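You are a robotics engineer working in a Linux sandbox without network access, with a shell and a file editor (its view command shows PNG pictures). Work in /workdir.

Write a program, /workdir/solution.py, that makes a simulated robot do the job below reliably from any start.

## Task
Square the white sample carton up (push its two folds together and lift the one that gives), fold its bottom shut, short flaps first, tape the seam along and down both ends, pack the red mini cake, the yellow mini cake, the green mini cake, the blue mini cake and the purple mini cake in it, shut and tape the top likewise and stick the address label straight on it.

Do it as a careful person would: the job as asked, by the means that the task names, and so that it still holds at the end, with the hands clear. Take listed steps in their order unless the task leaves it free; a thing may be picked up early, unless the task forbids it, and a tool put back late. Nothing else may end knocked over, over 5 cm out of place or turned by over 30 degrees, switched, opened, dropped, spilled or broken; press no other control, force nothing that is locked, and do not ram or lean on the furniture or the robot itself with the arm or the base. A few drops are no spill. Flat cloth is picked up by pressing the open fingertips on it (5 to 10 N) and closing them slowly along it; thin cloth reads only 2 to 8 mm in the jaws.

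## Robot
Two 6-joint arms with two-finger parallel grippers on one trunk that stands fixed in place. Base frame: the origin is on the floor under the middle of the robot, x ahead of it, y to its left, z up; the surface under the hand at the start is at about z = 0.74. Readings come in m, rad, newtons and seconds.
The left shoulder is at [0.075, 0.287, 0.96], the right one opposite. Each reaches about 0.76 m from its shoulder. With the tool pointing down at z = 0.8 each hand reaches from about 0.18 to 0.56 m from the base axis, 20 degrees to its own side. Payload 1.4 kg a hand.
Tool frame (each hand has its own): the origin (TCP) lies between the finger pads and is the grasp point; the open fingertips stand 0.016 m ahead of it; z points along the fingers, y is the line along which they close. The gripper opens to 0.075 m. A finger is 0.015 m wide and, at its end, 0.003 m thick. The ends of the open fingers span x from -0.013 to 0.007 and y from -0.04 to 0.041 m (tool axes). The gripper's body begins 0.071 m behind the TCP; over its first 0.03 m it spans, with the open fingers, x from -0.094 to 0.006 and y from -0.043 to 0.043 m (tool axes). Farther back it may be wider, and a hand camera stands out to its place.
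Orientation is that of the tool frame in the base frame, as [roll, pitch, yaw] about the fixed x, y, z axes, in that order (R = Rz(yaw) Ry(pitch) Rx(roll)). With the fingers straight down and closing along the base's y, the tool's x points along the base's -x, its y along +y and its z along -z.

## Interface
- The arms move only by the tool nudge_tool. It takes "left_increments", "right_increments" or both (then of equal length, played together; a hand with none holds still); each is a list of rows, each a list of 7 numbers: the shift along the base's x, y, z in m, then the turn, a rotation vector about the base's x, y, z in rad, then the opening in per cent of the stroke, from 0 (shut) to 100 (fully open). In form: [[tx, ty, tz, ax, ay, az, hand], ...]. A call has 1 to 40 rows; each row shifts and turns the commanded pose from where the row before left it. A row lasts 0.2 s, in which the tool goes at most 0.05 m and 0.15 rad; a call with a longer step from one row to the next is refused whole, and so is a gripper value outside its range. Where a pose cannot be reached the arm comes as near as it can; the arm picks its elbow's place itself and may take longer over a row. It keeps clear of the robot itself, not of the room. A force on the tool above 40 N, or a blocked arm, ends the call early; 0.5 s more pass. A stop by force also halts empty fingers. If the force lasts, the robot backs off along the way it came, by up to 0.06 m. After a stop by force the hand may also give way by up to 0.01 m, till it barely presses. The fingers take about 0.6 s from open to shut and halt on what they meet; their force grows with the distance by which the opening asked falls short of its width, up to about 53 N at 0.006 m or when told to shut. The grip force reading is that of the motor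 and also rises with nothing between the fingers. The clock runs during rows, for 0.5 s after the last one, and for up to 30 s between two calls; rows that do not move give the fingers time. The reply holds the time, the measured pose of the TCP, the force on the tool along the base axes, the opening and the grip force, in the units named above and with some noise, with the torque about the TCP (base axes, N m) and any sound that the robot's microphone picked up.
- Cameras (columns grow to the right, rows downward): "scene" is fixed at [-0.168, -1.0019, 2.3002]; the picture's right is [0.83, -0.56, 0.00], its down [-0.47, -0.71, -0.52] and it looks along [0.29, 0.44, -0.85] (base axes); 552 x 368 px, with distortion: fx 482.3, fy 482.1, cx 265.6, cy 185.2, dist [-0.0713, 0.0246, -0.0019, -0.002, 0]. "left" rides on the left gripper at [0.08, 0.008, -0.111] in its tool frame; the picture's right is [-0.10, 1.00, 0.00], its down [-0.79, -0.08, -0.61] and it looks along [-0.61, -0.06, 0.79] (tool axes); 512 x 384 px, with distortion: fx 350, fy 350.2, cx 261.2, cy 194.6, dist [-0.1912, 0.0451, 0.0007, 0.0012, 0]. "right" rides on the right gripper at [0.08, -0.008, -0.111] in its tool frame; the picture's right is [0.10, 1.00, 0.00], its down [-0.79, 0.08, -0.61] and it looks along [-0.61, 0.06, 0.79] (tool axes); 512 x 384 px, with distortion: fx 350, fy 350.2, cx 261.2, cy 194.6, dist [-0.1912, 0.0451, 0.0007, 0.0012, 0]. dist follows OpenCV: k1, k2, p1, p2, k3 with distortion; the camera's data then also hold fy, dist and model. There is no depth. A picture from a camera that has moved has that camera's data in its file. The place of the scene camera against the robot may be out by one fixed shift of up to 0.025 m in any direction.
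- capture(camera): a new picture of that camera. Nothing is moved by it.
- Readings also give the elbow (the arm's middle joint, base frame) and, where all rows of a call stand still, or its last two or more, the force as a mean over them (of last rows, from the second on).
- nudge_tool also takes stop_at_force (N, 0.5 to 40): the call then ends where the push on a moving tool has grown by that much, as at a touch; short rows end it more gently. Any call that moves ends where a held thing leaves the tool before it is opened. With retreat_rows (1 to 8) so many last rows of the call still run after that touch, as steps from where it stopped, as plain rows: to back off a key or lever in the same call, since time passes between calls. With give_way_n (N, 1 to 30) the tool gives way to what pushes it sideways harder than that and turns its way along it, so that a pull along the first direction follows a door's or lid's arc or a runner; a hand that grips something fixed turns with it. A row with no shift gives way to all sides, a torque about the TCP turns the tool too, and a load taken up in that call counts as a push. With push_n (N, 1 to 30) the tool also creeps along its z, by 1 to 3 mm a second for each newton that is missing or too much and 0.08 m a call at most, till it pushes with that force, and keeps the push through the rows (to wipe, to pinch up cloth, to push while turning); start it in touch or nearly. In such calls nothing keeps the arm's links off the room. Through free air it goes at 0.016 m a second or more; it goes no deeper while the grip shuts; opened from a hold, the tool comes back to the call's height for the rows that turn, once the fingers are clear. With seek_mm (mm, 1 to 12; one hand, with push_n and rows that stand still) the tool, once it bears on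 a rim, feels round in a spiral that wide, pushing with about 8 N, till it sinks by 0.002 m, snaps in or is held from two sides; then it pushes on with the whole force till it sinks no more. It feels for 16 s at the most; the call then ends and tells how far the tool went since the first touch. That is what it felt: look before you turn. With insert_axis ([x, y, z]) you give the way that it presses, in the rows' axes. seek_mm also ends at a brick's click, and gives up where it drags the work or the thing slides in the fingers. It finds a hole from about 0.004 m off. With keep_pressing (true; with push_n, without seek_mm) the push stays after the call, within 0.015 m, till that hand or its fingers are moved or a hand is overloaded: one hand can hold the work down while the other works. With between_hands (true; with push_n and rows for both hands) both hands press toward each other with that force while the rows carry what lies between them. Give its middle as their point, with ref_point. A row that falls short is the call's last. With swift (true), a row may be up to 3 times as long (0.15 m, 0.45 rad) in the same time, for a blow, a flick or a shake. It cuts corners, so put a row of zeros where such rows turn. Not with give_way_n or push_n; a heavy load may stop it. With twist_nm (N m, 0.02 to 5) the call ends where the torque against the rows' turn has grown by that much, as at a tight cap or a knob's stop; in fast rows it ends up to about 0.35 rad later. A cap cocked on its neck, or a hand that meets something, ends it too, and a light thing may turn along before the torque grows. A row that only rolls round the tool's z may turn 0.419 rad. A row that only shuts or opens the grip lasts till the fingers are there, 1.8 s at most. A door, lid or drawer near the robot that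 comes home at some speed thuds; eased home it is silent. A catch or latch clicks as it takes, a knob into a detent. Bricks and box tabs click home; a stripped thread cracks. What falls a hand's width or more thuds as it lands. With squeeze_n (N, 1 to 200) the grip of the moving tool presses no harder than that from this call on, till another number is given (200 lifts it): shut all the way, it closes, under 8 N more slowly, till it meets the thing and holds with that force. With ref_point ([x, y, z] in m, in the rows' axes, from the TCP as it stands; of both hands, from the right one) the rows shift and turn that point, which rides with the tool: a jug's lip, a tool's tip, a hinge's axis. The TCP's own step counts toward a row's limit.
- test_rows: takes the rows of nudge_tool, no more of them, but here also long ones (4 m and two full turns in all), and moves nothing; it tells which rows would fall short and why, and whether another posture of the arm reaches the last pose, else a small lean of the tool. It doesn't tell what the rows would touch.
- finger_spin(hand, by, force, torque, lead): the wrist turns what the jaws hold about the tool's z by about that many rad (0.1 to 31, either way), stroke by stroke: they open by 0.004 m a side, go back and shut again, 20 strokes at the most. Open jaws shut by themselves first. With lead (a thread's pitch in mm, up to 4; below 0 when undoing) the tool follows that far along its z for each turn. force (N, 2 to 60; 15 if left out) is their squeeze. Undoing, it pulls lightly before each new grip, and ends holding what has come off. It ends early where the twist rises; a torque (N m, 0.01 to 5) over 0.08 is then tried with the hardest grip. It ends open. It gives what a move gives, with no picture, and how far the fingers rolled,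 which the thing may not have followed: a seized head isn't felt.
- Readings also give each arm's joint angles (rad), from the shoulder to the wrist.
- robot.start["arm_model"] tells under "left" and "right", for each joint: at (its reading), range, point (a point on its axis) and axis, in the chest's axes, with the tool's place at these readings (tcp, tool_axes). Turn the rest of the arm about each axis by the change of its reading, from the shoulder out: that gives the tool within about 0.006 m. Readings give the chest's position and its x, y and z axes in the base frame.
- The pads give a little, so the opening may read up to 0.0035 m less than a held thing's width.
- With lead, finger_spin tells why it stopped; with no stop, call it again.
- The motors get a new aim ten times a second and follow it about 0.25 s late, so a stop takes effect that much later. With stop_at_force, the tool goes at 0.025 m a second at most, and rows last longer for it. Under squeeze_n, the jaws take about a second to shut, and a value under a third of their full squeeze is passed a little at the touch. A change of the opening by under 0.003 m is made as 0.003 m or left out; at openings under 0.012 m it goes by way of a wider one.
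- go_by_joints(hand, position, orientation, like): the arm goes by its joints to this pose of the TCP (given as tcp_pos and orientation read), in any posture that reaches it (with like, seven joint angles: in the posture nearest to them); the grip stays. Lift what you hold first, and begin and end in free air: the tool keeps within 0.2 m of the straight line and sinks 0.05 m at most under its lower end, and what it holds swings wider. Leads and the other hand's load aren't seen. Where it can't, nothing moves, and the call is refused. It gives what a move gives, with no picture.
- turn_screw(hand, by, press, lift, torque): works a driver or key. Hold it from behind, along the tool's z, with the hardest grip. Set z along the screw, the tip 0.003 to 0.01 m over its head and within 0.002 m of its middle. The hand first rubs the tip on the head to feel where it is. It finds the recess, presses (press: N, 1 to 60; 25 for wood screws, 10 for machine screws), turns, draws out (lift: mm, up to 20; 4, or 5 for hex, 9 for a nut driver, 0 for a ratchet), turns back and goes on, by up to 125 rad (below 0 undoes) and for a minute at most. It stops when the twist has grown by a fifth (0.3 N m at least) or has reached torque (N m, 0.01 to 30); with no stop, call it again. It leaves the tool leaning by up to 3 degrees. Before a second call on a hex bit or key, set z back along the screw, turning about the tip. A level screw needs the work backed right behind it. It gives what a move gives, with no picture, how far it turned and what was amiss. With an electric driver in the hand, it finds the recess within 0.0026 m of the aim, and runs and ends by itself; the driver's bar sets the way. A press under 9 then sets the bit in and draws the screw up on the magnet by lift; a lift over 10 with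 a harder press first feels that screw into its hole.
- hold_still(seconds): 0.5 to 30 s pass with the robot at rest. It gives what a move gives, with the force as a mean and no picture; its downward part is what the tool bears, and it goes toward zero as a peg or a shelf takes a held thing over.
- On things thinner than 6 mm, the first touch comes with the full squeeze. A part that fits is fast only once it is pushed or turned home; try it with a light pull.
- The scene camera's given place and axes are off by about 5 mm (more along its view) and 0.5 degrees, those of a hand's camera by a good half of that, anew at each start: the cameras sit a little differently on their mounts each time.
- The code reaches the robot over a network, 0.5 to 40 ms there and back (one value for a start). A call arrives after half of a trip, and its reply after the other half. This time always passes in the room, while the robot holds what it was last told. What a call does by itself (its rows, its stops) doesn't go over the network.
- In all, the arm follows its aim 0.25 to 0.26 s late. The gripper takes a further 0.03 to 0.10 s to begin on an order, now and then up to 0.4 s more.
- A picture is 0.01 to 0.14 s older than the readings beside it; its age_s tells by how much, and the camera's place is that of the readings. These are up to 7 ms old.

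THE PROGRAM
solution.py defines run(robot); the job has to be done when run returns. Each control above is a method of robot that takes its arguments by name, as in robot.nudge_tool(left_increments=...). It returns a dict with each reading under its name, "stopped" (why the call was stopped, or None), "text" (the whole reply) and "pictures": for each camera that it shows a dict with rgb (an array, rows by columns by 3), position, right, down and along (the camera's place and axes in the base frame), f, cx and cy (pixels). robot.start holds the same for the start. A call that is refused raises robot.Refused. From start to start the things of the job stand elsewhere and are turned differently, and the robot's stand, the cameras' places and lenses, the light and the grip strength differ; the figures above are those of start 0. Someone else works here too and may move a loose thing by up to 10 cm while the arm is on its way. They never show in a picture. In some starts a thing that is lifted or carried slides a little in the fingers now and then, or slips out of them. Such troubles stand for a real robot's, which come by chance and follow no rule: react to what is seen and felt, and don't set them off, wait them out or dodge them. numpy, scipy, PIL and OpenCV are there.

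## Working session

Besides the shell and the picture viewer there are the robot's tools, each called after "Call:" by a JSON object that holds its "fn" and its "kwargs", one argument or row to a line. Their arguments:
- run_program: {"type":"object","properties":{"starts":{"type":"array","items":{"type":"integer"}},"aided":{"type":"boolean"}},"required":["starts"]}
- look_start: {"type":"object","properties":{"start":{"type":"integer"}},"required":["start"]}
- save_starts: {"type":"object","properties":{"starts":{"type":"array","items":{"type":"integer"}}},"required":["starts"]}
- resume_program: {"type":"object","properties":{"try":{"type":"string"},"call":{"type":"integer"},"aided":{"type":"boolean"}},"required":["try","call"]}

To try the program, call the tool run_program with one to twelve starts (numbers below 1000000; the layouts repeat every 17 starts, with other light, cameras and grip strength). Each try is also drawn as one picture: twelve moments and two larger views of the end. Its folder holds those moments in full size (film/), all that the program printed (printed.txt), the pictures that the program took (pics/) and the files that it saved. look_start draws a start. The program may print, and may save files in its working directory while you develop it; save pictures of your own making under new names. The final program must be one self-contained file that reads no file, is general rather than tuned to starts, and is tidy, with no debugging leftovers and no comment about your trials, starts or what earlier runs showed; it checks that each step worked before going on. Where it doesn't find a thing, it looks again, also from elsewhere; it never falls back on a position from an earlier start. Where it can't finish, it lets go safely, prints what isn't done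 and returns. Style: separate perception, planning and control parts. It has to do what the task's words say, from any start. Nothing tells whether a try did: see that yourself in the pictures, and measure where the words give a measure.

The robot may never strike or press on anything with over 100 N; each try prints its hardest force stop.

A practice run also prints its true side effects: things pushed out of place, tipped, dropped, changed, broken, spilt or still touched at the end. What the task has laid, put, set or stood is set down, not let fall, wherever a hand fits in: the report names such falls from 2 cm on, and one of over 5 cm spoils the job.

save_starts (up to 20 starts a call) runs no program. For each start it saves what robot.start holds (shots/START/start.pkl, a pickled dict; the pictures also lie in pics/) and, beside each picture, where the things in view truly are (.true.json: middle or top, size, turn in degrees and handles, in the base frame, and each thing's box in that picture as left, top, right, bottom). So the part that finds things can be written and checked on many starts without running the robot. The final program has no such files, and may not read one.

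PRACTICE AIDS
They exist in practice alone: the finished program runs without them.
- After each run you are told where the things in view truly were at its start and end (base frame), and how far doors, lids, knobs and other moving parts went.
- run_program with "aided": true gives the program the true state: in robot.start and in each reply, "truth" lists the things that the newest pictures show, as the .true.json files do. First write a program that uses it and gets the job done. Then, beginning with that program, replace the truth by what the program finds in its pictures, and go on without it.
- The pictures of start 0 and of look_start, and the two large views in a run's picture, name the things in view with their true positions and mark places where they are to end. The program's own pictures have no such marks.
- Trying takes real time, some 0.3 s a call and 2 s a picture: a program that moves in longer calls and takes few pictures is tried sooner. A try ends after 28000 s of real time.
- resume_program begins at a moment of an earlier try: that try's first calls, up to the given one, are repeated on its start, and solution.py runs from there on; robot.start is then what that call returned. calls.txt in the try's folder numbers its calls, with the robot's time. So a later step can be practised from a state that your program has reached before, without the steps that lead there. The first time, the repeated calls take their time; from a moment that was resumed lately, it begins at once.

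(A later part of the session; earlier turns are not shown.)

```bash
cd /workdir/dev && cat geometry.py control.py
```

```text
import time

import cv2
import numpy as np
from scipy.optimize import least_squares
from scipy.sparse import coo_matrix
from scipy.sparse.csgraph import connected_components
from scipy.spatial.transform import Rotation

# =====================================================================================
# Geometry and arm kinematics
# =====================================================================================
PI = np.pi
DEG = PI / 180
EX, EY, EZ = np.eye(3)
TABLE_Z = 0.74
SIDE = {"left": 1, "right": -1}
OTHER = {"left": "right", "right": "left"}


class Failure(Exception):
    """A step did not work."""


def vec(*values):
    return np.array(values, float)


def norm(v):
    return float(np.linalg.norm(v))


def unit(v):
    return np.asarray(v, float) / norm(v)


def wrap(angle, period=2 * PI):
    return (angle + period / 2) % period - period / 2


def heading(angle):
    return vec(np.cos(angle), np.sin(angle), 0)


def azimuth(v):
    return float(np.arctan2(v[1], v[0]))


def rx(a):
    c, s = np.cos(a), np.sin(a)
    return np.array([[1, 0, 0], [0, c, -s], [0, s, c]])


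def ry(a):
    c, s = np.cos(a), np.sin(a)
    return np.array([[c, 0, s], [0, 1, 0], [-s, 0, c]])


def rz(a):
    c, s = np.cos(a), np.sin(a)
    return np.array([[c, -s, 0], [s, c, 0], [0, 0, 1]])


def expm(v):
    return cv2.Rodrigues(np.asarray(v, float))[0]


def logm(R):
    return Rotation.from_matrix(R).as_rotvec()


def cross(a, b):
    return vec(a[1] * b[2] - a[2] * b[1], a[2] * b[0] - a[0] * b[2], a[0] * b[1] - a[1] * b[0])


def pose(p=(0, 0, 0), R=None):
    T = np.eye(4)
    T[:3, 3] = p
    if R is not None:
        T[:3, :3] = R
    return T


def inv(T):
    return pose(-T[:3, :3].T @ T[:3, 3], T[:3, :3].T)


def tf(T, points):
    return np.asarray(points, float) @ T[:3, :3].T + T[:3, 3]


def shifted(T, shift):
    return pose(T[:3, 3] + shift, T[:3, :3])


def turned(T, R, about):
    """T turned by R about a fixed point."""
    return pose(about, R) @ pose(-np.asarray(about, float)) @ T


def frame(z, x=None, y=None):
    """Axes with the given z, and with x or y as near as can be to the one given."""
    z = unit(z)
    if x is None:
        x = cross(y, z)
    x = unit(np.asarray(x, float) - z * np.dot(x, z))
    return np.column_stack([x, cross(z, x), z])


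def placed(R, point, at):
    """The pose with axes R that brings its own `point` to `at`."""
    return pose(np.asarray(at, float) - R @ np.asarray(point, float), R)


def difference(A, B):
    """Shift and rotation vector that lead from pose A to pose B."""
    return np.r_[B[:3, 3] - A[:3, 3], logm(B[:3, :3] @ A[:3, :3].T)]


def moved(T, d):
    return pose(T[:3, 3] + d[:3], expm(d[3:]) @ T[:3, :3])


JOINT_LOW = vec(-2.583, -1.535, 0.035, -1.535, 0.035, -2.059)
JOINT_HIGH = vec(3.019, 2.059, 3.054, 1.535, 3.106, 2.059)
ELBOW_STRAIGHT = np.arctan2(0.06, 0.245)
TOOL_AXES = np.array([[0, 0, 1.0], [0, 1, 0], [-1, 0, 0]])
WRIST_TO_TCP = vec(0.044, 0, 0.1663)
FINGERS_DOWN = np.diag([-1.0, 1, -1])


def arm_base(hand):
    return vec(0.06, 0.3 * SIDE[hand], 0.96)


def chain(hand, q):
    """Tool pose, joint places and joint axes of the nominal arm."""
    s = -SIDE[hand]
    R = rz(s * q[0])
    base = arm_base(hand)
    shoulder, pitch_axis = base + R[:, 0] * 0.02, R[:, 1]
    R = R @ ry(q[1])
    elbow = shoulder + R[:, 2] * 0.264
    R = R @ ry(q[2] - PI / 2)
    knuckle = elbow + R @ vec(0.245, 0, 0.06)
    R = R @ ry(q[3])
    wrist, yaw_axis = knuckle + R[:, 0] * 0.074, -s * R[:, 2]
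    R = R @ rz(-s * (q[4] - PI / 2)) @ rx(s * q[5]) @ TOOL_AXES
    return (pose(wrist + R @ WRIST_TO_TCP, R), np.array([base, shoulder, elbow, knuckle, wrist, wrist]),
            np.array([s * EZ, pitch_axis, pitch_axis, pitch_axis, yaw_axis, s * R[:, 2]]))


def forward(hand, q):
    return chain(hand, q)[0]


def inverse(hand, T):
    """Joint angles (elbow up) for one tool pose or an array of them; beyond reach the elbow's angle turns negative."""
    s, R = -SIDE[hand], T[..., :3, :3]
    w = T[..., :3, 3] - R @ WRIST_TO_TCP - arm_base(hand)
    swing = np.arctan2(w[..., 1], w[..., 0])
    c, n = np.cos(swing)[..., None], np.sin(swing)[..., None]
    ahead, across, up = c * R[..., 0, :] + n * R[..., 1, :], c * R[..., 1, :] - n * R[..., 0, :], R[..., 2, :]
    yaw = np.arcsin(np.clip(across[..., 2], -1, 1))
    pitch = wrap(np.arctan2(-up[..., 2], ahead[..., 2]) - PI / 2) + PI / 2
    roll = np.arctan2(across[..., 0], across[..., 1])
    r, h = np.hypot(w[..., 0], w[..., 1]) - 0.02 - 0.074 * np.cos(pitch), w[..., 2] + 0.074 * np.sin(pitch)
    upper, fore = 0.264, np.hypot(0.245, 0.06)
    cosine = (r * r + h * h - upper ** 2 - fore ** 2) / (2 * upper * fore)
    bend = np.arccos(np.clip(cosine, -1, 1))
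    shoulder = np.arctan2(r, h) - np.arctan2(fore * np.sin(bend), upper + fore * np.cos(bend))
    elbow = bend + ELBOW_STRAIGHT
    return np.stack([s * swing, shoulder, np.where(cosine > 1, 0.9 - cosine, elbow), pitch - shoulder - elbow + PI / 2,
                     PI / 2 - s * yaw, s * roll], -1)


def joint_margin(q):
    """How far (rad) postures are from the joints' ends and from the stretched elbow."""
    return np.minimum(np.minimum(q - JOINT_LOW, JOINT_HIGH - q).min(-1), 0.6 * (q[..., 2] - ELBOW_STRAIGHT - 0.2))


class ArmModel:
    """How the true arm differs from its readings: joint zeros, base, camera mount and sag."""
    SPREAD = np.r_[vec(0.4, 0.7, 0.7, 2.5, 2, 2) * DEG, [0.012] * 3, vec(1, 1.5, 0.7) * DEG, [0.003] * 3, [0.3 * DEG] * 3]
    FLEX = vec(0, 0.05, 0.02, 0.5, 0.8, 0.5) * DEG
    PLAY = vec(0, 0, 0, 0.13, 0.07, 0) * DEG

    def __init__(self, hand, errors=None):
        self.hand = hand
        self.errors = np.zeros(18) if errors is None else errors
        self.zeros = self.errors[:6]
        self.base = shifted(turned(np.eye(4), expm(self.errors[9:12]), arm_base(hand)), self.errors[6:9])
        self.mount = pose(self.errors[12:15], expm(self.errors[15:]))
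        self.load = (0.0, vec(0, 0, 0))

    def sag(self, q):
        T, places, axes = chain(self.hand, q)
        centres = np.array([(places[1] + places[2]) / 2, (places[2] + places[3]) / 2, (places[3] + places[4]) / 2,
                            tf(T, (-0.044, 0, -0.17)), tf(T, (-0.035, 0, -0.11)), tf(T, self.load[1])])
        weights = 9.81 * vec(1.3, 0.9, 0.4, 0.35, 0.65, self.load[0])
        torque = np.zeros(6)
        for j in range(1, 6):
            lever = weights[j - 1:] @ (centres[j - 1:] - places[j])
            torque[j] = lever[0] * axes[j, 1] - lever[1] * axes[j, 0]
        return self.FLEX * torque + self.PLAY * np.tanh(torque / 0.03)

    def true_pose(self, q, sag=None):
        return self.base @ forward(self.hand, q + self.zeros + (self.sag(q) if sag is None else sag))

    def joints_for(self, T):
        """The joint readings at which the tool truly is at T."""
        q = self.rough_joints(T)
        return q - self.sag(q)

    def rough_joints(self, poses):
        return inverse(self.hand, inv(self.base) @ poses) - self.zeros

    def margin(self, poses):
        return joint_margin(self.rough_joints(poses))
from views import *


# =====================================================================================
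# Control: moving the arms
# =====================================================================================
STROKE = 0.075
TIP = vec(0, 0, 0.016)
STIFFNESS = vec(80, 80, 80, 10, 10, 10)


class Step:
    """A true pose of the tool, the force that it is to exert there at one of its points, and its opening."""

    def __init__(self, T, force=(0, 0, 0), at=TIP, opening=None, torque=(0, 0, 0)):
        self.T, self.opening = T, opening
        self.wrench = np.r_[force, cross(T[:3, :3] @ at, force) + torque]

    def toward(self, other, part):
        step = Step(moved(self.T, difference(self.T, other.T) * part), opening=self.opening + (other.opening - self.opening) * part)
        step.wrench = self.wrench + (other.wrench - self.wrench) * part
        return step


def jacobian(hand, q):
    T, places, axes = chain(hand, q)
    return np.c_[np.cross(axes, T[:3, 3] - places), axes].T


class Arms:
    """Both arms, moved in true coordinates through their calibrated models."""

    def __init__(self, robot):
        self.robot = robot
        self.reading = robot.start
        self.model = {hand: ArmModel(hand) for hand in SIDE}
        self.aim, self.goal = {}, {}
        for hand in SIDE:
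            self.stay(hand, STROKE)

    def stay(self, hand, opening=None):
        """Take the place where the hand has got to as its aim."""
        self.aim[hand] = self.read_pose(hand)
        self.goal[hand] = Step(self.where(hand), opening=self.goal[hand].opening if opening is None else opening)

    def adopt(self, models):
        self.model = models
        for hand in SIDE:
            self.goal[hand].T = models[hand].true_pose(inverse(hand, self.aim[hand]))

    def joints(self, hand):
        return np.delete(np.array(self.reading[hand + "_joint angles"], float), 2)

    def read_pose(self, hand):
        return pose(self.reading[hand + "_tcp_pos"], Rotation.from_euler("xyz", self.reading[hand + "_orientation"]).as_matrix())

    def where(self, hand):
        """The true pose of the tool."""
        return self.model[hand].true_pose(self.joints(hand))

    def aimed(self, hand):
        return self.goal[hand].T

    def width(self, hand):
        return self.reading[hand + "_grip_width"]

    def force(self, hand):
        return np.array(self.reading[hand + "_contact_force"], float)

    def pushing(self, hand, at=TIP):
        """The force that the tool exerts at one of its points, judged by how far the joints have given way."""
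        q = self.joints(hand)
        J, T, (mass, centre) = jacobian(hand, q), forward(hand, q), self.model[hand].load
        torques = STIFFNESS * (inverse(hand, self.aim[hand]) - q) - J.T @ Step(T, 9.81 * mass * EZ, centre).wrench
        J = J[:3] + np.cross(J[3:].T, T[:3, :3] @ at).T
        friction = vec(0.5, 0.8, 0.8, 0.2, 0.12, 0.12)
        return np.linalg.lstsq(J.T / friction[:, None], torques / friction, rcond=None)[0]

    def look(self, camera):
        picture = self.robot.capture(camera=camera)["pictures"][camera]
        return View(picture, camera, self.joints(camera), self.model[camera]) if camera in SIDE else View(picture)

    def command_for(self, hand, step):
        q = self.model[hand].joints_for(step.T)
        if min((q - JOINT_LOW).min(), (JOINT_HIGH - q).min()) < -0.01:
            raise Failure("a pose is beyond the reach of the %s arm" % hand)
        mass, centre = self.model[hand].load
        q = q + jacobian(hand, q).T @ (step.wrench + Step(step.T, 9.81 * mass * EZ, centre).wrench) / STIFFNESS
        return forward(hand, np.clip(q, JOINT_LOW + 0.002, JOINT_HIGH - 0.002))

    def play(self, steps, **options):
        """Send equally long lists of steps, one per hand. Returns why the motion was cut short, or None."""
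        commands = {hand: [self.command_for(hand, step) for step in steps[hand]] for hand in steps}
        for first in range(0, max(map(len, steps.values())), 40):
            arguments = dict(options)
            for hand in steps:
                rows = arguments[hand + "_increments"] = []
                for T, step in zip(commands[hand][first:first + 40], steps[hand][first:]):
                    rows.append(difference(self.aim[hand], T).tolist() + [100 * min(1, max(0, step.opening / STROKE))])
                    self.aim[hand], self.goal[hand] = T, step
            self.reading = self.robot.nudge_tool(**arguments)
            reason = self.reading["stopped"] or ("out of reach" if "out of reach" in self.reading["text"] else None)
            if reason:
                for hand in steps:
                    self.stay(hand)
                return reason
        return None

    def follow(self, paths, speed=0.12, turn=0.5, rest=0, **options):
        """Lead each hand through its poses or steps, all hands in step, at up to speed (m/s) and turn (rad/s)."""
        count = max(map(len, paths.values()))
        paths = {hand: [self.goal[hand]] + [s if isinstance(s, Step) else Step(s) for s in list(path) + [path[-1]] * (count - len(path))]
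                 for hand, path in paths.items()}
        seconds = np.full(count, 1e-6)
        for hand, path in paths.items():
            for k, (a, b) in enumerate(zip(path, path[1:])):
                b.opening = a.opening if b.opening is None else b.opening
                d, sent = difference(a.T, b.T), difference(self.command_for(hand, a), self.command_for(hand, b))
                seconds[k] = max(seconds[k], norm(d[:3]) / speed, norm(d[3:]) / turn, norm(sent[:3]) / 0.21, norm(sent[3:]) / 0.64,
                                 norm(b.wrench[:3] - a.wrench[:3]) / 15, abs(b.opening - a.opening) / 0.125)
        clock = np.r_[0, np.cumsum(seconds)]
        rows = int(np.ceil(clock[-1] / 0.2))
        places = np.interp(np.r_[np.arange(1, rows + 1) / rows, [1] * rest] * clock[-1], clock, np.arange(count + 1))
        return self.play({hand: [path[k].toward(path[k + 1], place - k) for place in places for k in [min(int(place), count - 1)]]
                          for hand, path in paths.items()}, **options)

    def go(self, hand, *path, **options):
        return self.follow({hand: path}, **options)

    def swing(self, routes, opening=None, speed=0.21, turn=0.64):
        """Move by the joints through lists of postures, both hands at once."""
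        paths = {}
        for hand, postures in routes.items():
            postures = [self.model[hand].joints_for(self.aimed(hand))] + list(postures)
            knots = np.r_[0, np.cumsum([np.abs(b - a).max() + 1e-9 for a, b in zip(postures, postures[1:])])]
            along = np.array([np.interp(np.linspace(0, knots[-1], 41)[1:], knots, joint) for joint in np.transpose(postures)]).T
            start, end = self.goal[hand].opening, (opening or {}).get(hand, self.goal[hand].opening)
            paths[hand] = [Step(self.model[hand].true_pose(q), opening=start + (end - start) * (k + 1) / 40) for k, q in enumerate(along)]
        return self.follow(paths, speed, turn)

    def jump(self, hand, q):
        """A quick move of an empty hand through free air."""
        T = forward(hand, q)
        self.reading = self.robot.go_by_joints(hand=hand, position=T[:3, 3].tolist(), like=np.insert(q, 2, 0).tolist(),
                                               orientation=Rotation.from_matrix(T[:3, :3]).as_euler("xyz").tolist())
        self.aim[hand], self.goal[hand] = T, Step(self.model[hand].true_pose(q), opening=self.goal[hand].opening)
        if self.reading["stopped"]:
            self.stay(hand)
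        return self.reading["stopped"]

    def grip(self, hand, opening, rows=3, **options):
        step = self.goal[hand].toward(self.goal[hand], 0)
        step.opening = opening
        return self.play({hand: [step] * rows}, **options)

    def rest(self, seconds=0.5):
        self.reading = self.robot.hold_still(seconds=seconds)

    def settle(self, targets, tolerance=0.0015, tries=3):
        """Make up for the joints' friction till the tools truly stand at their targets."""
        for _ in range(tries):
            errors = {hand: difference(self.where(hand), T) for hand, T in targets.items()}
            off = {hand: d for hand, d in errors.items() if norm(d[:3]) > tolerance or norm(d[3:]) > 10 * tolerance}
            if not off:
                break
            self.follow({hand: [moved(self.aimed(hand), 0.8 * d)] for hand, d in off.items()})
```

```bash
cd /workdir/dev && cat planning.py things.py mover.py lab.py lab2.py dry.py
```

```text
from survey import *


# =====================================================================================
# Planning: clearances and paths
# =====================================================================================
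def balls(a, b, radius, count):
    """A row of spheres (x, y, z, radius) from a to b."""
    return np.c_[np.linspace(a, b, count), np.full(count, radius)]


def hand_balls(hand, opening):
    """Spheres that cover the gripper and its camera in the tool frame; the first four are the fingers' ends."""
    half = opening / 2
    fingers = [(x, side * (half + y), z, r) for x, y, z, r in (
        (-0.002, 0, 0.011, 0.005), (-0.004, 0, -0.004, 0.009), (-0.009, 0.001, -0.024, 0.014), (-0.008, 0.007, -0.052, 0.015),
        (-0.035, 0.007, -0.052, 0.015), (-0.06, 0.007, -0.066, 0.013)) for side in (-1, 1)]
    body = [(x, y, -0.088, 0.02) for x in (-0.012, -0.044, -0.076) for y in (-0.027, 0, 0.027)]
    camera = vec(0.08, 0.008 * SIDE[hand], -0.115)
    return np.vstack([fingers, body, balls((-0.044, 0, -0.125), (-0.044, 0, -0.18), 0.038, 3),
                      balls((0, 0, -0.112), camera, 0.008, 5)[:-1], np.r_[camera, 0.018]])


def turns(axis, angles):
    """Rotations about a coordinate axis by many angles."""
    i, j = (axis + 1) % 3, (axis + 2) % 3
    R = np.zeros((len(angles), 3, 3))
    R[:, axis, axis] = 1
    R[:, i, i] = R[:, j, j] = np.cos(angles)
    R[:, j, i] = np.sin(angles)
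    R[:, i, j] = -R[:, j, i]
    return R


def arm_balls(model, postures, in_hand):
    """Centres (posture, sphere, xyz) and radii of the spheres of a hand and of its arm."""
    s, q = -SIDE[model.hand], np.atleast_2d(postures) + model.zeros
    R = turns(2, s * q[:, 0])
    shoulder = arm_base(model.hand) + 0.02 * R[:, :, 0]
    R = R @ turns(1, q[:, 1])
    elbow = shoulder + 0.264 * R[:, :, 2]
    R = R @ turns(1, q[:, 2] - PI / 2)
    heel, knuckle = elbow + 0.06 * R[:, :, 2] + 0.06 * R[:, :, 0], elbow + R @ vec(0.245, 0, 0.06)
    R = R @ turns(1, q[:, 3])
    wrist = knuckle + 0.074 * R[:, :, 0]
    motor = wrist + 0.066 * R[:, :, 2]
    R = R @ turns(2, -s * (q[:, 4] - PI / 2)) @ turns(0, s * q[:, 5]) @ TOOL_AXES
    tool = wrist[:, None] + (in_hand[:, :3] + WRIST_TO_TCP) @ R.transpose(0, 2, 1)
    links = ([motor, (motor + knuckle) / 2] + list(np.linspace(knuckle, heel, 5)) + list(np.linspace(elbow, shoulder, 5)[:3]))
    radii = [0.04, 0.036] + [0.042] * 5 + [0.048] * 3
    return tf(model.base, np.concatenate([tool, np.stack(links, 1)], 1)), np.r_[in_hand[:, 3], radii]


class Block:
    """A box-shaped obstacle, given by its range along each axis of a frame."""

    def __init__(self, T, x, y, z):
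        self.T, self.half = T @ pose(np.mean([x, y, z], 1)), np.abs(np.diff([x, y, z]).ravel()) / 2

    def distance(self, points):
        outside = np.abs((points - self.T[:3, 3]) @ self.T[:3, :3]) - self.half
        return np.sqrt((np.maximum(outside, 0) ** 2).sum(-1)) + np.minimum(outside.max(-1), 0)


TABLE = Block(np.eye(4), (-2, 2), (-2, 2), (0, TABLE_Z))
TRUNK = [Block(np.eye(4), (-0.3, 0.155), (-0.47, 0.47), (0.7, 0.89)), Block(np.eye(4), (-0.1, 0.06), (-0.06, 0.06), (0.9, 2))]


def gaps(centres, radii, blocks):
    """For each posture, the least distance between its spheres and the blocks."""
    return np.min([(block.distance(centres) - radii).min(-1) for block in blocks], 0)


def gaps_between(a, b):
    """For each posture, the least distance between two sets of spheres."""
    (A, ra), (B, rb) = a, b
    square = (A ** 2).sum(-1)[:, :, None] + (B ** 2).sum(-1)[:, None] - 2 * A @ B.transpose(0, 2, 1)
    return (np.sqrt(np.maximum(square, 0)) - ra[:, None] - rb).min((1, 2))


class Room:
    """Judges the postures of one arm among the obstacles and beside the other arm."""

    def __init__(self, model, in_hand, blocks, other=None):
        self.model, self.in_hand, self.blocks, self.other = model, in_hand, blocks, other

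    def clearance(self, postures):
        own = arm_balls(self.model, postures, self.in_hand)
        gap = gaps(*own, self.blocks)
        return gap if self.other is None else np.minimum(gap, gaps_between(own, self.other))

    def route(self, start, goal, wanted=0.025, tries=600):
        """Postures that lead from start to goal by straight joint moves, or None."""
        ends, spare = np.array([start, goal]), self.clearance([start, goal]) - 0.003

        def free(a, b):
            q = np.linspace(a, b, int(np.abs(b - a).max() / 0.04) + 2)
            needed = np.minimum(wanted, (spare + 0.04 * np.abs(q[:, None] - ends).max(-1)).min(1))
            return bool((self.clearance(q) >= needed).all())

        if free(start, goal):
            return [goal]
        random = np.random.default_rng(0)
        trees = [[start]], [[goal]]
        for k in range(tries):
            centre = start + (goal - start) * random.random() + vec(0, -0.25, -0.1, 0, 0, 0)
            target = np.clip(centre + random.normal(0, min(0.8, 0.2 + k / 200), 6), JOINT_LOW + 0.08, JOINT_HIGH - 0.08)
            target[2] = max(target[2], 0.7)
            reached = []
            for tree in trees:
                path = min(tree, key=lambda path: norm(path[-1] - target))
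                for part in (1, 0.4):
                    q = path[-1] + (target - path[-1]) * part
                    if free(path[-1], q):
                        tree.append(path + [q])
                        reached += [tree[-1]] * (part == 1)
                        break
            if len(reached) == 2:
                path = reached[0] + reached[1][-2::-1]
                for _ in range(3):
                    path = [q for a, b in zip(path, path[1:]) for q in (a, (a + b) / 2)] + [goal]
                    short, k = [start], 0
                    while k < len(path) - 1:
                        k = next(j for j in range(len(path) - 1, k, -1) if j == k + 1 or free(path[k], path[j]))
                        short.append(path[k])
                    path = short
                return path[1:]
        return None
from planning import *

LENGTH, WIDTH, HEIGHT, FLAP, CARD = 0.24, 0.17, 0.101, 0.085, 0.0035
SHORT_HEIGHT = HEIGHT - 2 * CARD


class Carton:
    """The squared carton. Its frame lies in its middle, x along the seam and z through one of the open ends."""

    def __init__(self, T, flaps=None):
        self.T = T
        self.flaps = dict(flaps or {(end, axis, side): 0.0 for end in (1, -1) for axis in (0, 1) for side in (1, -1)})

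    def at(self, x, y, z):
        return tf(self.T, (x, y, z))

    def hinge(self, end, axis, side):
        """Frame on a flap's crease: x outward, z along the wall toward the flap."""
        outward, along = side * np.eye(3)[axis], end * EZ
        reach, height = ((LENGTH, SHORT_HEIGHT), (WIDTH, HEIGHT))[axis]
        return self.T @ pose(outward * reach / 2 + along * height / 2, frame(along, x=outward))

    def flap(self, key, angle=None):
        """The crease's frame, turned inward with its flap."""
        return self.hinge(*key) @ pose(R=ry(-(self.flaps[key] if angle is None else angle)))

    def blocks(self, without=()):
        blocks = []
        for key in self.flaps:
            half = (WIDTH, LENGTH)[key[1]] / 2
            if key[0] == 1:
                blocks.append(Block(self.hinge(*key), (0, CARD), (-half, half), (-HEIGHT, 0)))
            if key not in without:
                blocks.append(Block(self.flap(key), (0, CARD), (-half, half), (0, FLAP)))
        return blocks


def upright_block(centre, half, top, yaw=0.0):
    return Block(pose((centre[0], centre[1], TABLE_Z), rz(yaw)), (-half[0], half[0]), (-half[1], half[1]), (0, top))
from things import *
import itertools


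class Mover(Arms):
    """Arms that find their own way among the known things."""

    def __init__(self, robot):
        super().__init__(robot)
        self.things = {"fixed": TRUNK + [TABLE]}
        self.held = {hand: np.zeros((0, 4)) for hand in SIDE}

    def blocks(self, without=()):
        return [block for name, thing in self.things.items() if name not in without
                for block in (thing.blocks() if hasattr(thing, "blocks") else thing)]

    def shape(self, hand, opening=None):
        return np.vstack([hand_balls(hand, self.goal[hand].opening if opening is None else opening), self.held[hand]])

    def posture(self, hand):
        return self.model[hand].joints_for(self.aimed(hand))

    def room(self, hand, opening=None, without=(), alone=False):
        other = OTHER[hand]
        return Room(self.model[hand], self.shape(hand, opening), self.blocks(without),
                    None if alone else arm_balls(self.model[other], self.posture(other), self.shape(other)))

    def travel(self, hand, target, opening=None, **options):
        """Move to a posture or pose, round whatever is in the way."""
        q = self.model[hand].joints_for(target) if np.ndim(target) == 2 else target
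        if joint_margin(q) < -0.1:
            raise Failure("a pose is beyond the reach of the %s arm" % hand)
        route = self.room(hand, max(self.goal[hand].opening, opening or 0)).route(self.posture(hand), q)
        if route is None:
            raise Failure("the %s arm has no free way" % hand)
        return self.swing({hand: route}, None if opening is None else {hand: opening}, **options)

    def merits(self, hand, poses, opening=None, without=(), touched=(), alone=True):
        """How roomy each pose is: the least of joint margin (rad) and clearance (dm).
        The fingers' ends count for nothing, and the hand may come close to the touched blocks."""
        poses = np.asarray(poses)
        postures = self.model[hand].rough_joints(poses.reshape(-1, 4, 4))
        merits = joint_margin(postures)
        reached = merits > -0.05
        if reached.any():
            room = self.room(hand, opening, without, alone)
            room.in_hand = room.in_hand[6:]
            room_merits = 10 * room.clearance(postures[reached])
            if touched:
                room_merits = np.minimum(room_merits, 0.05 + 20 * gaps(*arm_balls(room.model, postures[reached], room.in_hand), touched))
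            merits[reached] = np.minimum(merits[reached], room_merits)
        return merits.reshape(poses.shape[:-2])


def roomiest(merits, step=1):
    """Merits by (waypoint, manner, setting): one manner, and a setting at each waypoint that changes by little.
    Returns the manner, the settings and their least merit."""
    cost = np.exp(-np.clip(merits, -0.5, 0.5) / 0.06)
    settings = np.arange(merits.shape[2])
    change = np.abs(settings[:, None] - settings)
    change = np.where(change > step, 1e9, 0.003 * change ** 2)
    total, came_from = cost[0], []
    for row in cost[1:]:
        options = total[:, None, :] + change
        came_from.append(options.argmin(2))
        total = options.min(2) + row
    manner, setting = np.unravel_index(total.argmin(), total.shape)
    chosen = [setting]
    for back in came_from[::-1]:
        chosen.insert(0, back[manner, chosen[0]])
    return manner, chosen, float(merits[np.arange(len(chosen)), manner, chosen].min())


ATTITUDES = np.array([rz(a * DEG) @ ry((p - 90) * DEG) @ FINGERS_DOWN @ rz(r * DEG)
                      for p in range(20, 101, 10) for a in range(-105, 106, 15) for r in range(-100, 101, 25)])


def poses_at(points, attitudes, held=TIP):
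    """Poses by (point, attitude) that bring a point of the tool to each of the points."""
    T = np.tile(np.eye(4), (len(points), len(attitudes), 1, 1))
    T[..., :3, :3], T[..., :3, 3] = attitudes, np.asarray(points)[:, None] - attitudes @ held
    return T


def best_pair(arms, poses, merits, opening, count=60):
    """Of each hand's paths, poses by (waypoint, choice), the two that are roomiest together."""
    top = {hand: np.argsort(-merits[hand])[:count] for hand in SIDE}
    spheres = {hand: [arm_balls(arms.model[hand], arms.model[hand].rough_joints(poses[hand][:, k]), arms.shape(hand, opening[hand]))
                      for k in top[hand]] for hand in SIDE}
    best = (-9, None, None)
    for i, a in zip(top["left"], spheres["left"]):
        for j, b in zip(top["right"], spheres["right"]):
            own = min(merits["left"][i], merits["right"][j]) + 0.1 * (merits["left"][i] + merits["right"][j])
            if own > best[0]:
                best = max(best, (min(own, 12 * gaps_between(a, b).min()), i, j))
    return {"left": best[1], "right": best[2]}, best[0]
"""dev harness: recording, truth, checkpoints"""
import pickle, json, os, sys, traceback
from survey import *
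from rec import Rec, rundir, load
np.set_printoptions(precision=3,suppress=True,linewidth=200)
LOG=[None]
def log(*a):
    if LOG[0] is None: LOG[0]=open('log.txt','w')
    print(*a,file=LOG[0],flush=True)
class Lab(Rec):
    def __init__(s,robot):
        s.truth={}; s.cakes=[]; super().__init__(robot)
    def dump(s,name,kw,r):
        super().dump(name,kw,r)
        for l in r.get('text','').split('\n'):
            if not l.startswith(('left_','right_','time','chest','taken')) and 'joints allow' not in l: log('TEXT',s.n,l)
        ck=[t for t in r.get('truth',[]) if t['name']=='mini cake']
        if ck: s.cakes=ck
        s.now={t['name'].replace('white sample ','').replace('carton ',''):t for t in r.get('truth',[])}
        s.truth.update(s.now)
    def angles(s):
        return ' '.join('%s=%.1f'%(''.join(w[0] if w!='back' else 'k' for w in k.split()),t['now']) for k,t in sorted(s.now.items()) if 'now' in t and (t['now']!=0 or 'wall' in k))
    def state(s):
        c=s.now.get('carton',{})
        return '[%d] %s %s yaw %s tilt %s'%(s.n,s.angles(),c.get('centre'),c.get('yaw'),c.get('tilt'))
def save(name,arms,**extra):
    r=arms.robot
    pickle.dump(dict(n=r.n,model=arms.model,aim=arms.aim,goal=arms.goal,truth=r.truth,cakes=r.cakes,reading={k:v for k,v in arms.reading.items() if k!='pictures'},extra=extra),open('ck_%s.pkl'%name,'wb'))
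    print('ck',name,r.n); log('ck',name,r.n)
def restore(robot,run,name):
    r=Lab(robot)
    if name=='survey':
        a=Arms(r); v,sc,m=pickle.load(open(rundir(run)+'/survey.pkl','rb')); a.aim={h:forward(h,PARK[h]) for h in SIDE}; a.adopt(m); r.n=51
        for _,_,_,x in load(run)[:53]:
            r.truth.update({t['name'].replace('white sample ','').replace('carton ',''):t for t in x.get('truth',[])})
        return r,a,{}
    d=pickle.load(open(rundir(run)+'/ck_%s.pkl'%name,'rb'))
    class Stub: start=d['reading']
    a=Arms(Stub); a.robot=r; a.model,a.aim,a.goal=d['model'],d['aim'],d['goal']; r.n=d['n']; r.truth={**d['truth'],**r.truth}; r.cakes=d['cakes']
    return r,a,d['extra']
def tip(T): return tf(T,TIP)
def camera_pose(arms,hand,eye,target,up):
    """tool pose that puts the camera at eye looking at target"""
    s=SIDE[hand]; C=pose((.08,.008*s,-.111),frame(vec(-.61,-.06*s,.79),x=vec(-.1*s,1,0)))
    return pose(eye,frame(np.asarray(target)-eye,y=up))@inv(C)
def aim_camera(arms,hand,eye,target):
    c=[camera_pose(arms,hand,np.asarray(eye,float),np.asarray(target,float),expm(unit(np.asarray(target)-eye)*a)@vec(.3,.2,1)) for a in np.arange(0,6.28,.2)]
    T=max(c,key=arms.model[hand].margin); return T,arms.model[hand].margin(T)
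def shot(arms,hand,eye,target,views):
    T,m=aim_camera(arms,hand,eye,target)
    if m<.02: log('no view',eye,m); return
    arms.jump(hand,arms.model[hand].joints_for(T)); arms.rest(); views.append(arms.look(hand)); pickle.dump(views,open('views.pkl','wb'))
from lab import *
from mover import *
def mover(robot,run,name):
    r,a,extra=restore(robot,run,name)
    a.__class__=Mover; a.things=extra.get('things') or {"fixed": TRUNK + [TABLE]}; a.held=extra.get('held') or {hand: np.zeros((0, 4)) for hand in SIDE}
    if 'things' not in extra:
        import layouts
        _,cakes=layouts.truth(int(run.split('_')[1]))
        for k,c in enumerate(cakes): a.things['cake%d'%k]=[upright_block(c['centre'],(.025,.025),.04)]
        x=r.truth['label feeder']; a.things['feeder']=[upright_block(x['centre'],(.06,.085),.078,x['yaw']*DEG)]
        x=r.truth['red tape gun']; a.things['gun']=[upright_block(x['centre'],(.155,.063),.06,x['yaw']*DEG)]
    return r,a,extra
def keep(name,arms,**extra): save(name,arms,things=arms.things,held=arms.held,**extra)
def true_carton(r):
    """frame with z toward the top end; flaps' angles"""
    n=r.now; P=[];Q=[]
    loc={'left':-EX,'right':EX,'front':EY,'back':-EY}
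    for k,t in n.items():
        w=k.split()
        if k=='carton': P.append(EY*(.085+.00175)); Q.append(t['centre'])
        elif w[-1]=='flap':
            ax=w[0] in('front','back'); P.append(loc[w[0]]*(.085 if ax else .12)+EZ*(1 if w[1]=='top' else -1)*(.0505 if ax else .047)); Q.append(t['pivot'])
        elif w[-1]=='wall': P.append(loc[w[0]]*((.085 if w[0]=='back' else .12)+.00175)); Q.append(t['centre'])
    P,Q=np.array(P),np.array(Q); R=Rotation.align_vectors(Q-Q.mean(0),P-P.mean(0))[0].as_matrix()
    c=Carton(pose(Q.mean(0)-R@P.mean(0),R))
    for k,t in r.truth.items():
        w=k.split()
        if w[-1]=='flap': c.flaps[(1 if w[1]=='top' else -1,int(w[0] in('front','back')),int(loc[w[0]].sum()))]=t['now']*DEG
    return c
def upended(c,up=EZ):
    """same carton with z up and x to the right"""
    sz=1 if c.T[:3,2]@up>0 else -1; sx=1 if c.T[1,0]<0 else -1; s=(sx,sx*sz,sz)
    return Carton(c.T@pose(R=np.diag(s).astype(float)),{(e*sz,a,d*s[a]):v for (e,a,d),v in c.flaps.items()})
def cstate(r):
    c=true_carton(r); return '[%d] %s c=%s yaw %.0f z=%s'%(r.n,r.angles(),c.T[:3,3],azimuth(c.T[:3,0])/DEG,c.T[:3,2].round(2))
def why(arms,hand,poses,opening=None,without=(),touching=None):
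    m=arms.model[hand]; qs=[m.joints_for(T) for T in poses]
    Q=np.array(qs); M=np.minimum(Q-JOINT_LOW,JOINT_HIGH-Q); M[:,2]=np.minimum(M[:,2],.6*(Q[:,2]-ELBOW_STRAIGHT-.2))
    k,j=np.unravel_index(M.argmin(),M.shape); out='J%d@%d %.2f(q=%.2f)'%(j+1,k,M.min(),Q[k,j])
    C,R=arm_balls(m,Q,arms.shape(hand,opening)[6:]); worst=[]
    for name,t in arms.things.items():
        if name in without: continue
        D=np.min([b.distance(C)-R for b in (t.blocks() if hasattr(t,'blocks') else t)],0); k,j=np.unravel_index(D.argmin(),D.shape); worst.append((D.min(),name,k,j+6))
    if touching:
        D=np.array([np.min([b.distance(C[k])-R for b in bl],0) for k,bl in enumerate(touching)]); k,j=np.unravel_index(D.argmin(),D.shape); worst.append((D.min(),'touch',k,j+6))
    return out+' '+' '.join('%s@%d ball%d %.0fmm'%(n,k,j,1000*d) for d,n,k,j in sorted(worst)[:2])
"""dry run of a dev program against an ideal robot: finds unreachable poses before a real run"""
import sys, importlib, os, pickle
from lab import *
def first(run):
    al=load(run); return al[1][0]-1
class Dry:
    class Refused(Exception): pass
    def __init__(s,run,call):
        al=load(run); rec=al[:1]+al[1:][:call-first(run)]
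        s.r={k:v for x in rec for k,v in x[3].items()}; s.pics={}
        for x in load('6_3')[:53]+rec: s.pics.update(x[3].get('pictures',{}))
        s.r['pictures']=s.pics; s.start=s.r; s.t=0
        s.T={h:forward(h,np.delete(s.r[h+'_joint angles'],2)) for h in SIDE}
    def reply(s):
        r=dict(s.r); r['stopped']=None; r['text']=''
        for h in SIDE:
            q=inverse(h,s.T[h])
            if q is not None:
                r[h+'_joint angles']=np.insert(q,2,0); r[h+'_tcp_pos']=s.T[h][:3,3]; r[h+'_orientation']=Rotation.from_matrix(s.T[h][:3,:3]).as_euler('xyz')
        return r
    def nudge_tool(s,**k):
        n=0
        for h in SIDE:
            for row in k.get(h+'_increments',[]):
                assert norm(row[:3])<=.05 and norm(row[3:6])<=.15, row
                s.T[h]=moved(s.T[h],np.array(row[:6]))
            n=max(n,len(k.get(h+'_increments',[])))
        s.t+=n*.2+.5; return s.reply()
    def go_by_joints(s,hand,position,orientation,like=None):
        s.T[hand]=pose(position,Rotation.from_euler('xyz',orientation).as_matrix()); s.t+=2; return s.reply()
    def hold_still(s,seconds): s.t+=seconds; return s.reply()
    def capture(s,camera): return s.reply()
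os.makedirs('/workdir/tmp/dry',exist_ok=True); os.chdir('/workdir/tmp/dry')
d=Dry(sys.argv[2],int(sys.argv[3])); importlib.import_module(sys.argv[1]).run(d); print('dry ok, %.0f s'%d.t)
```

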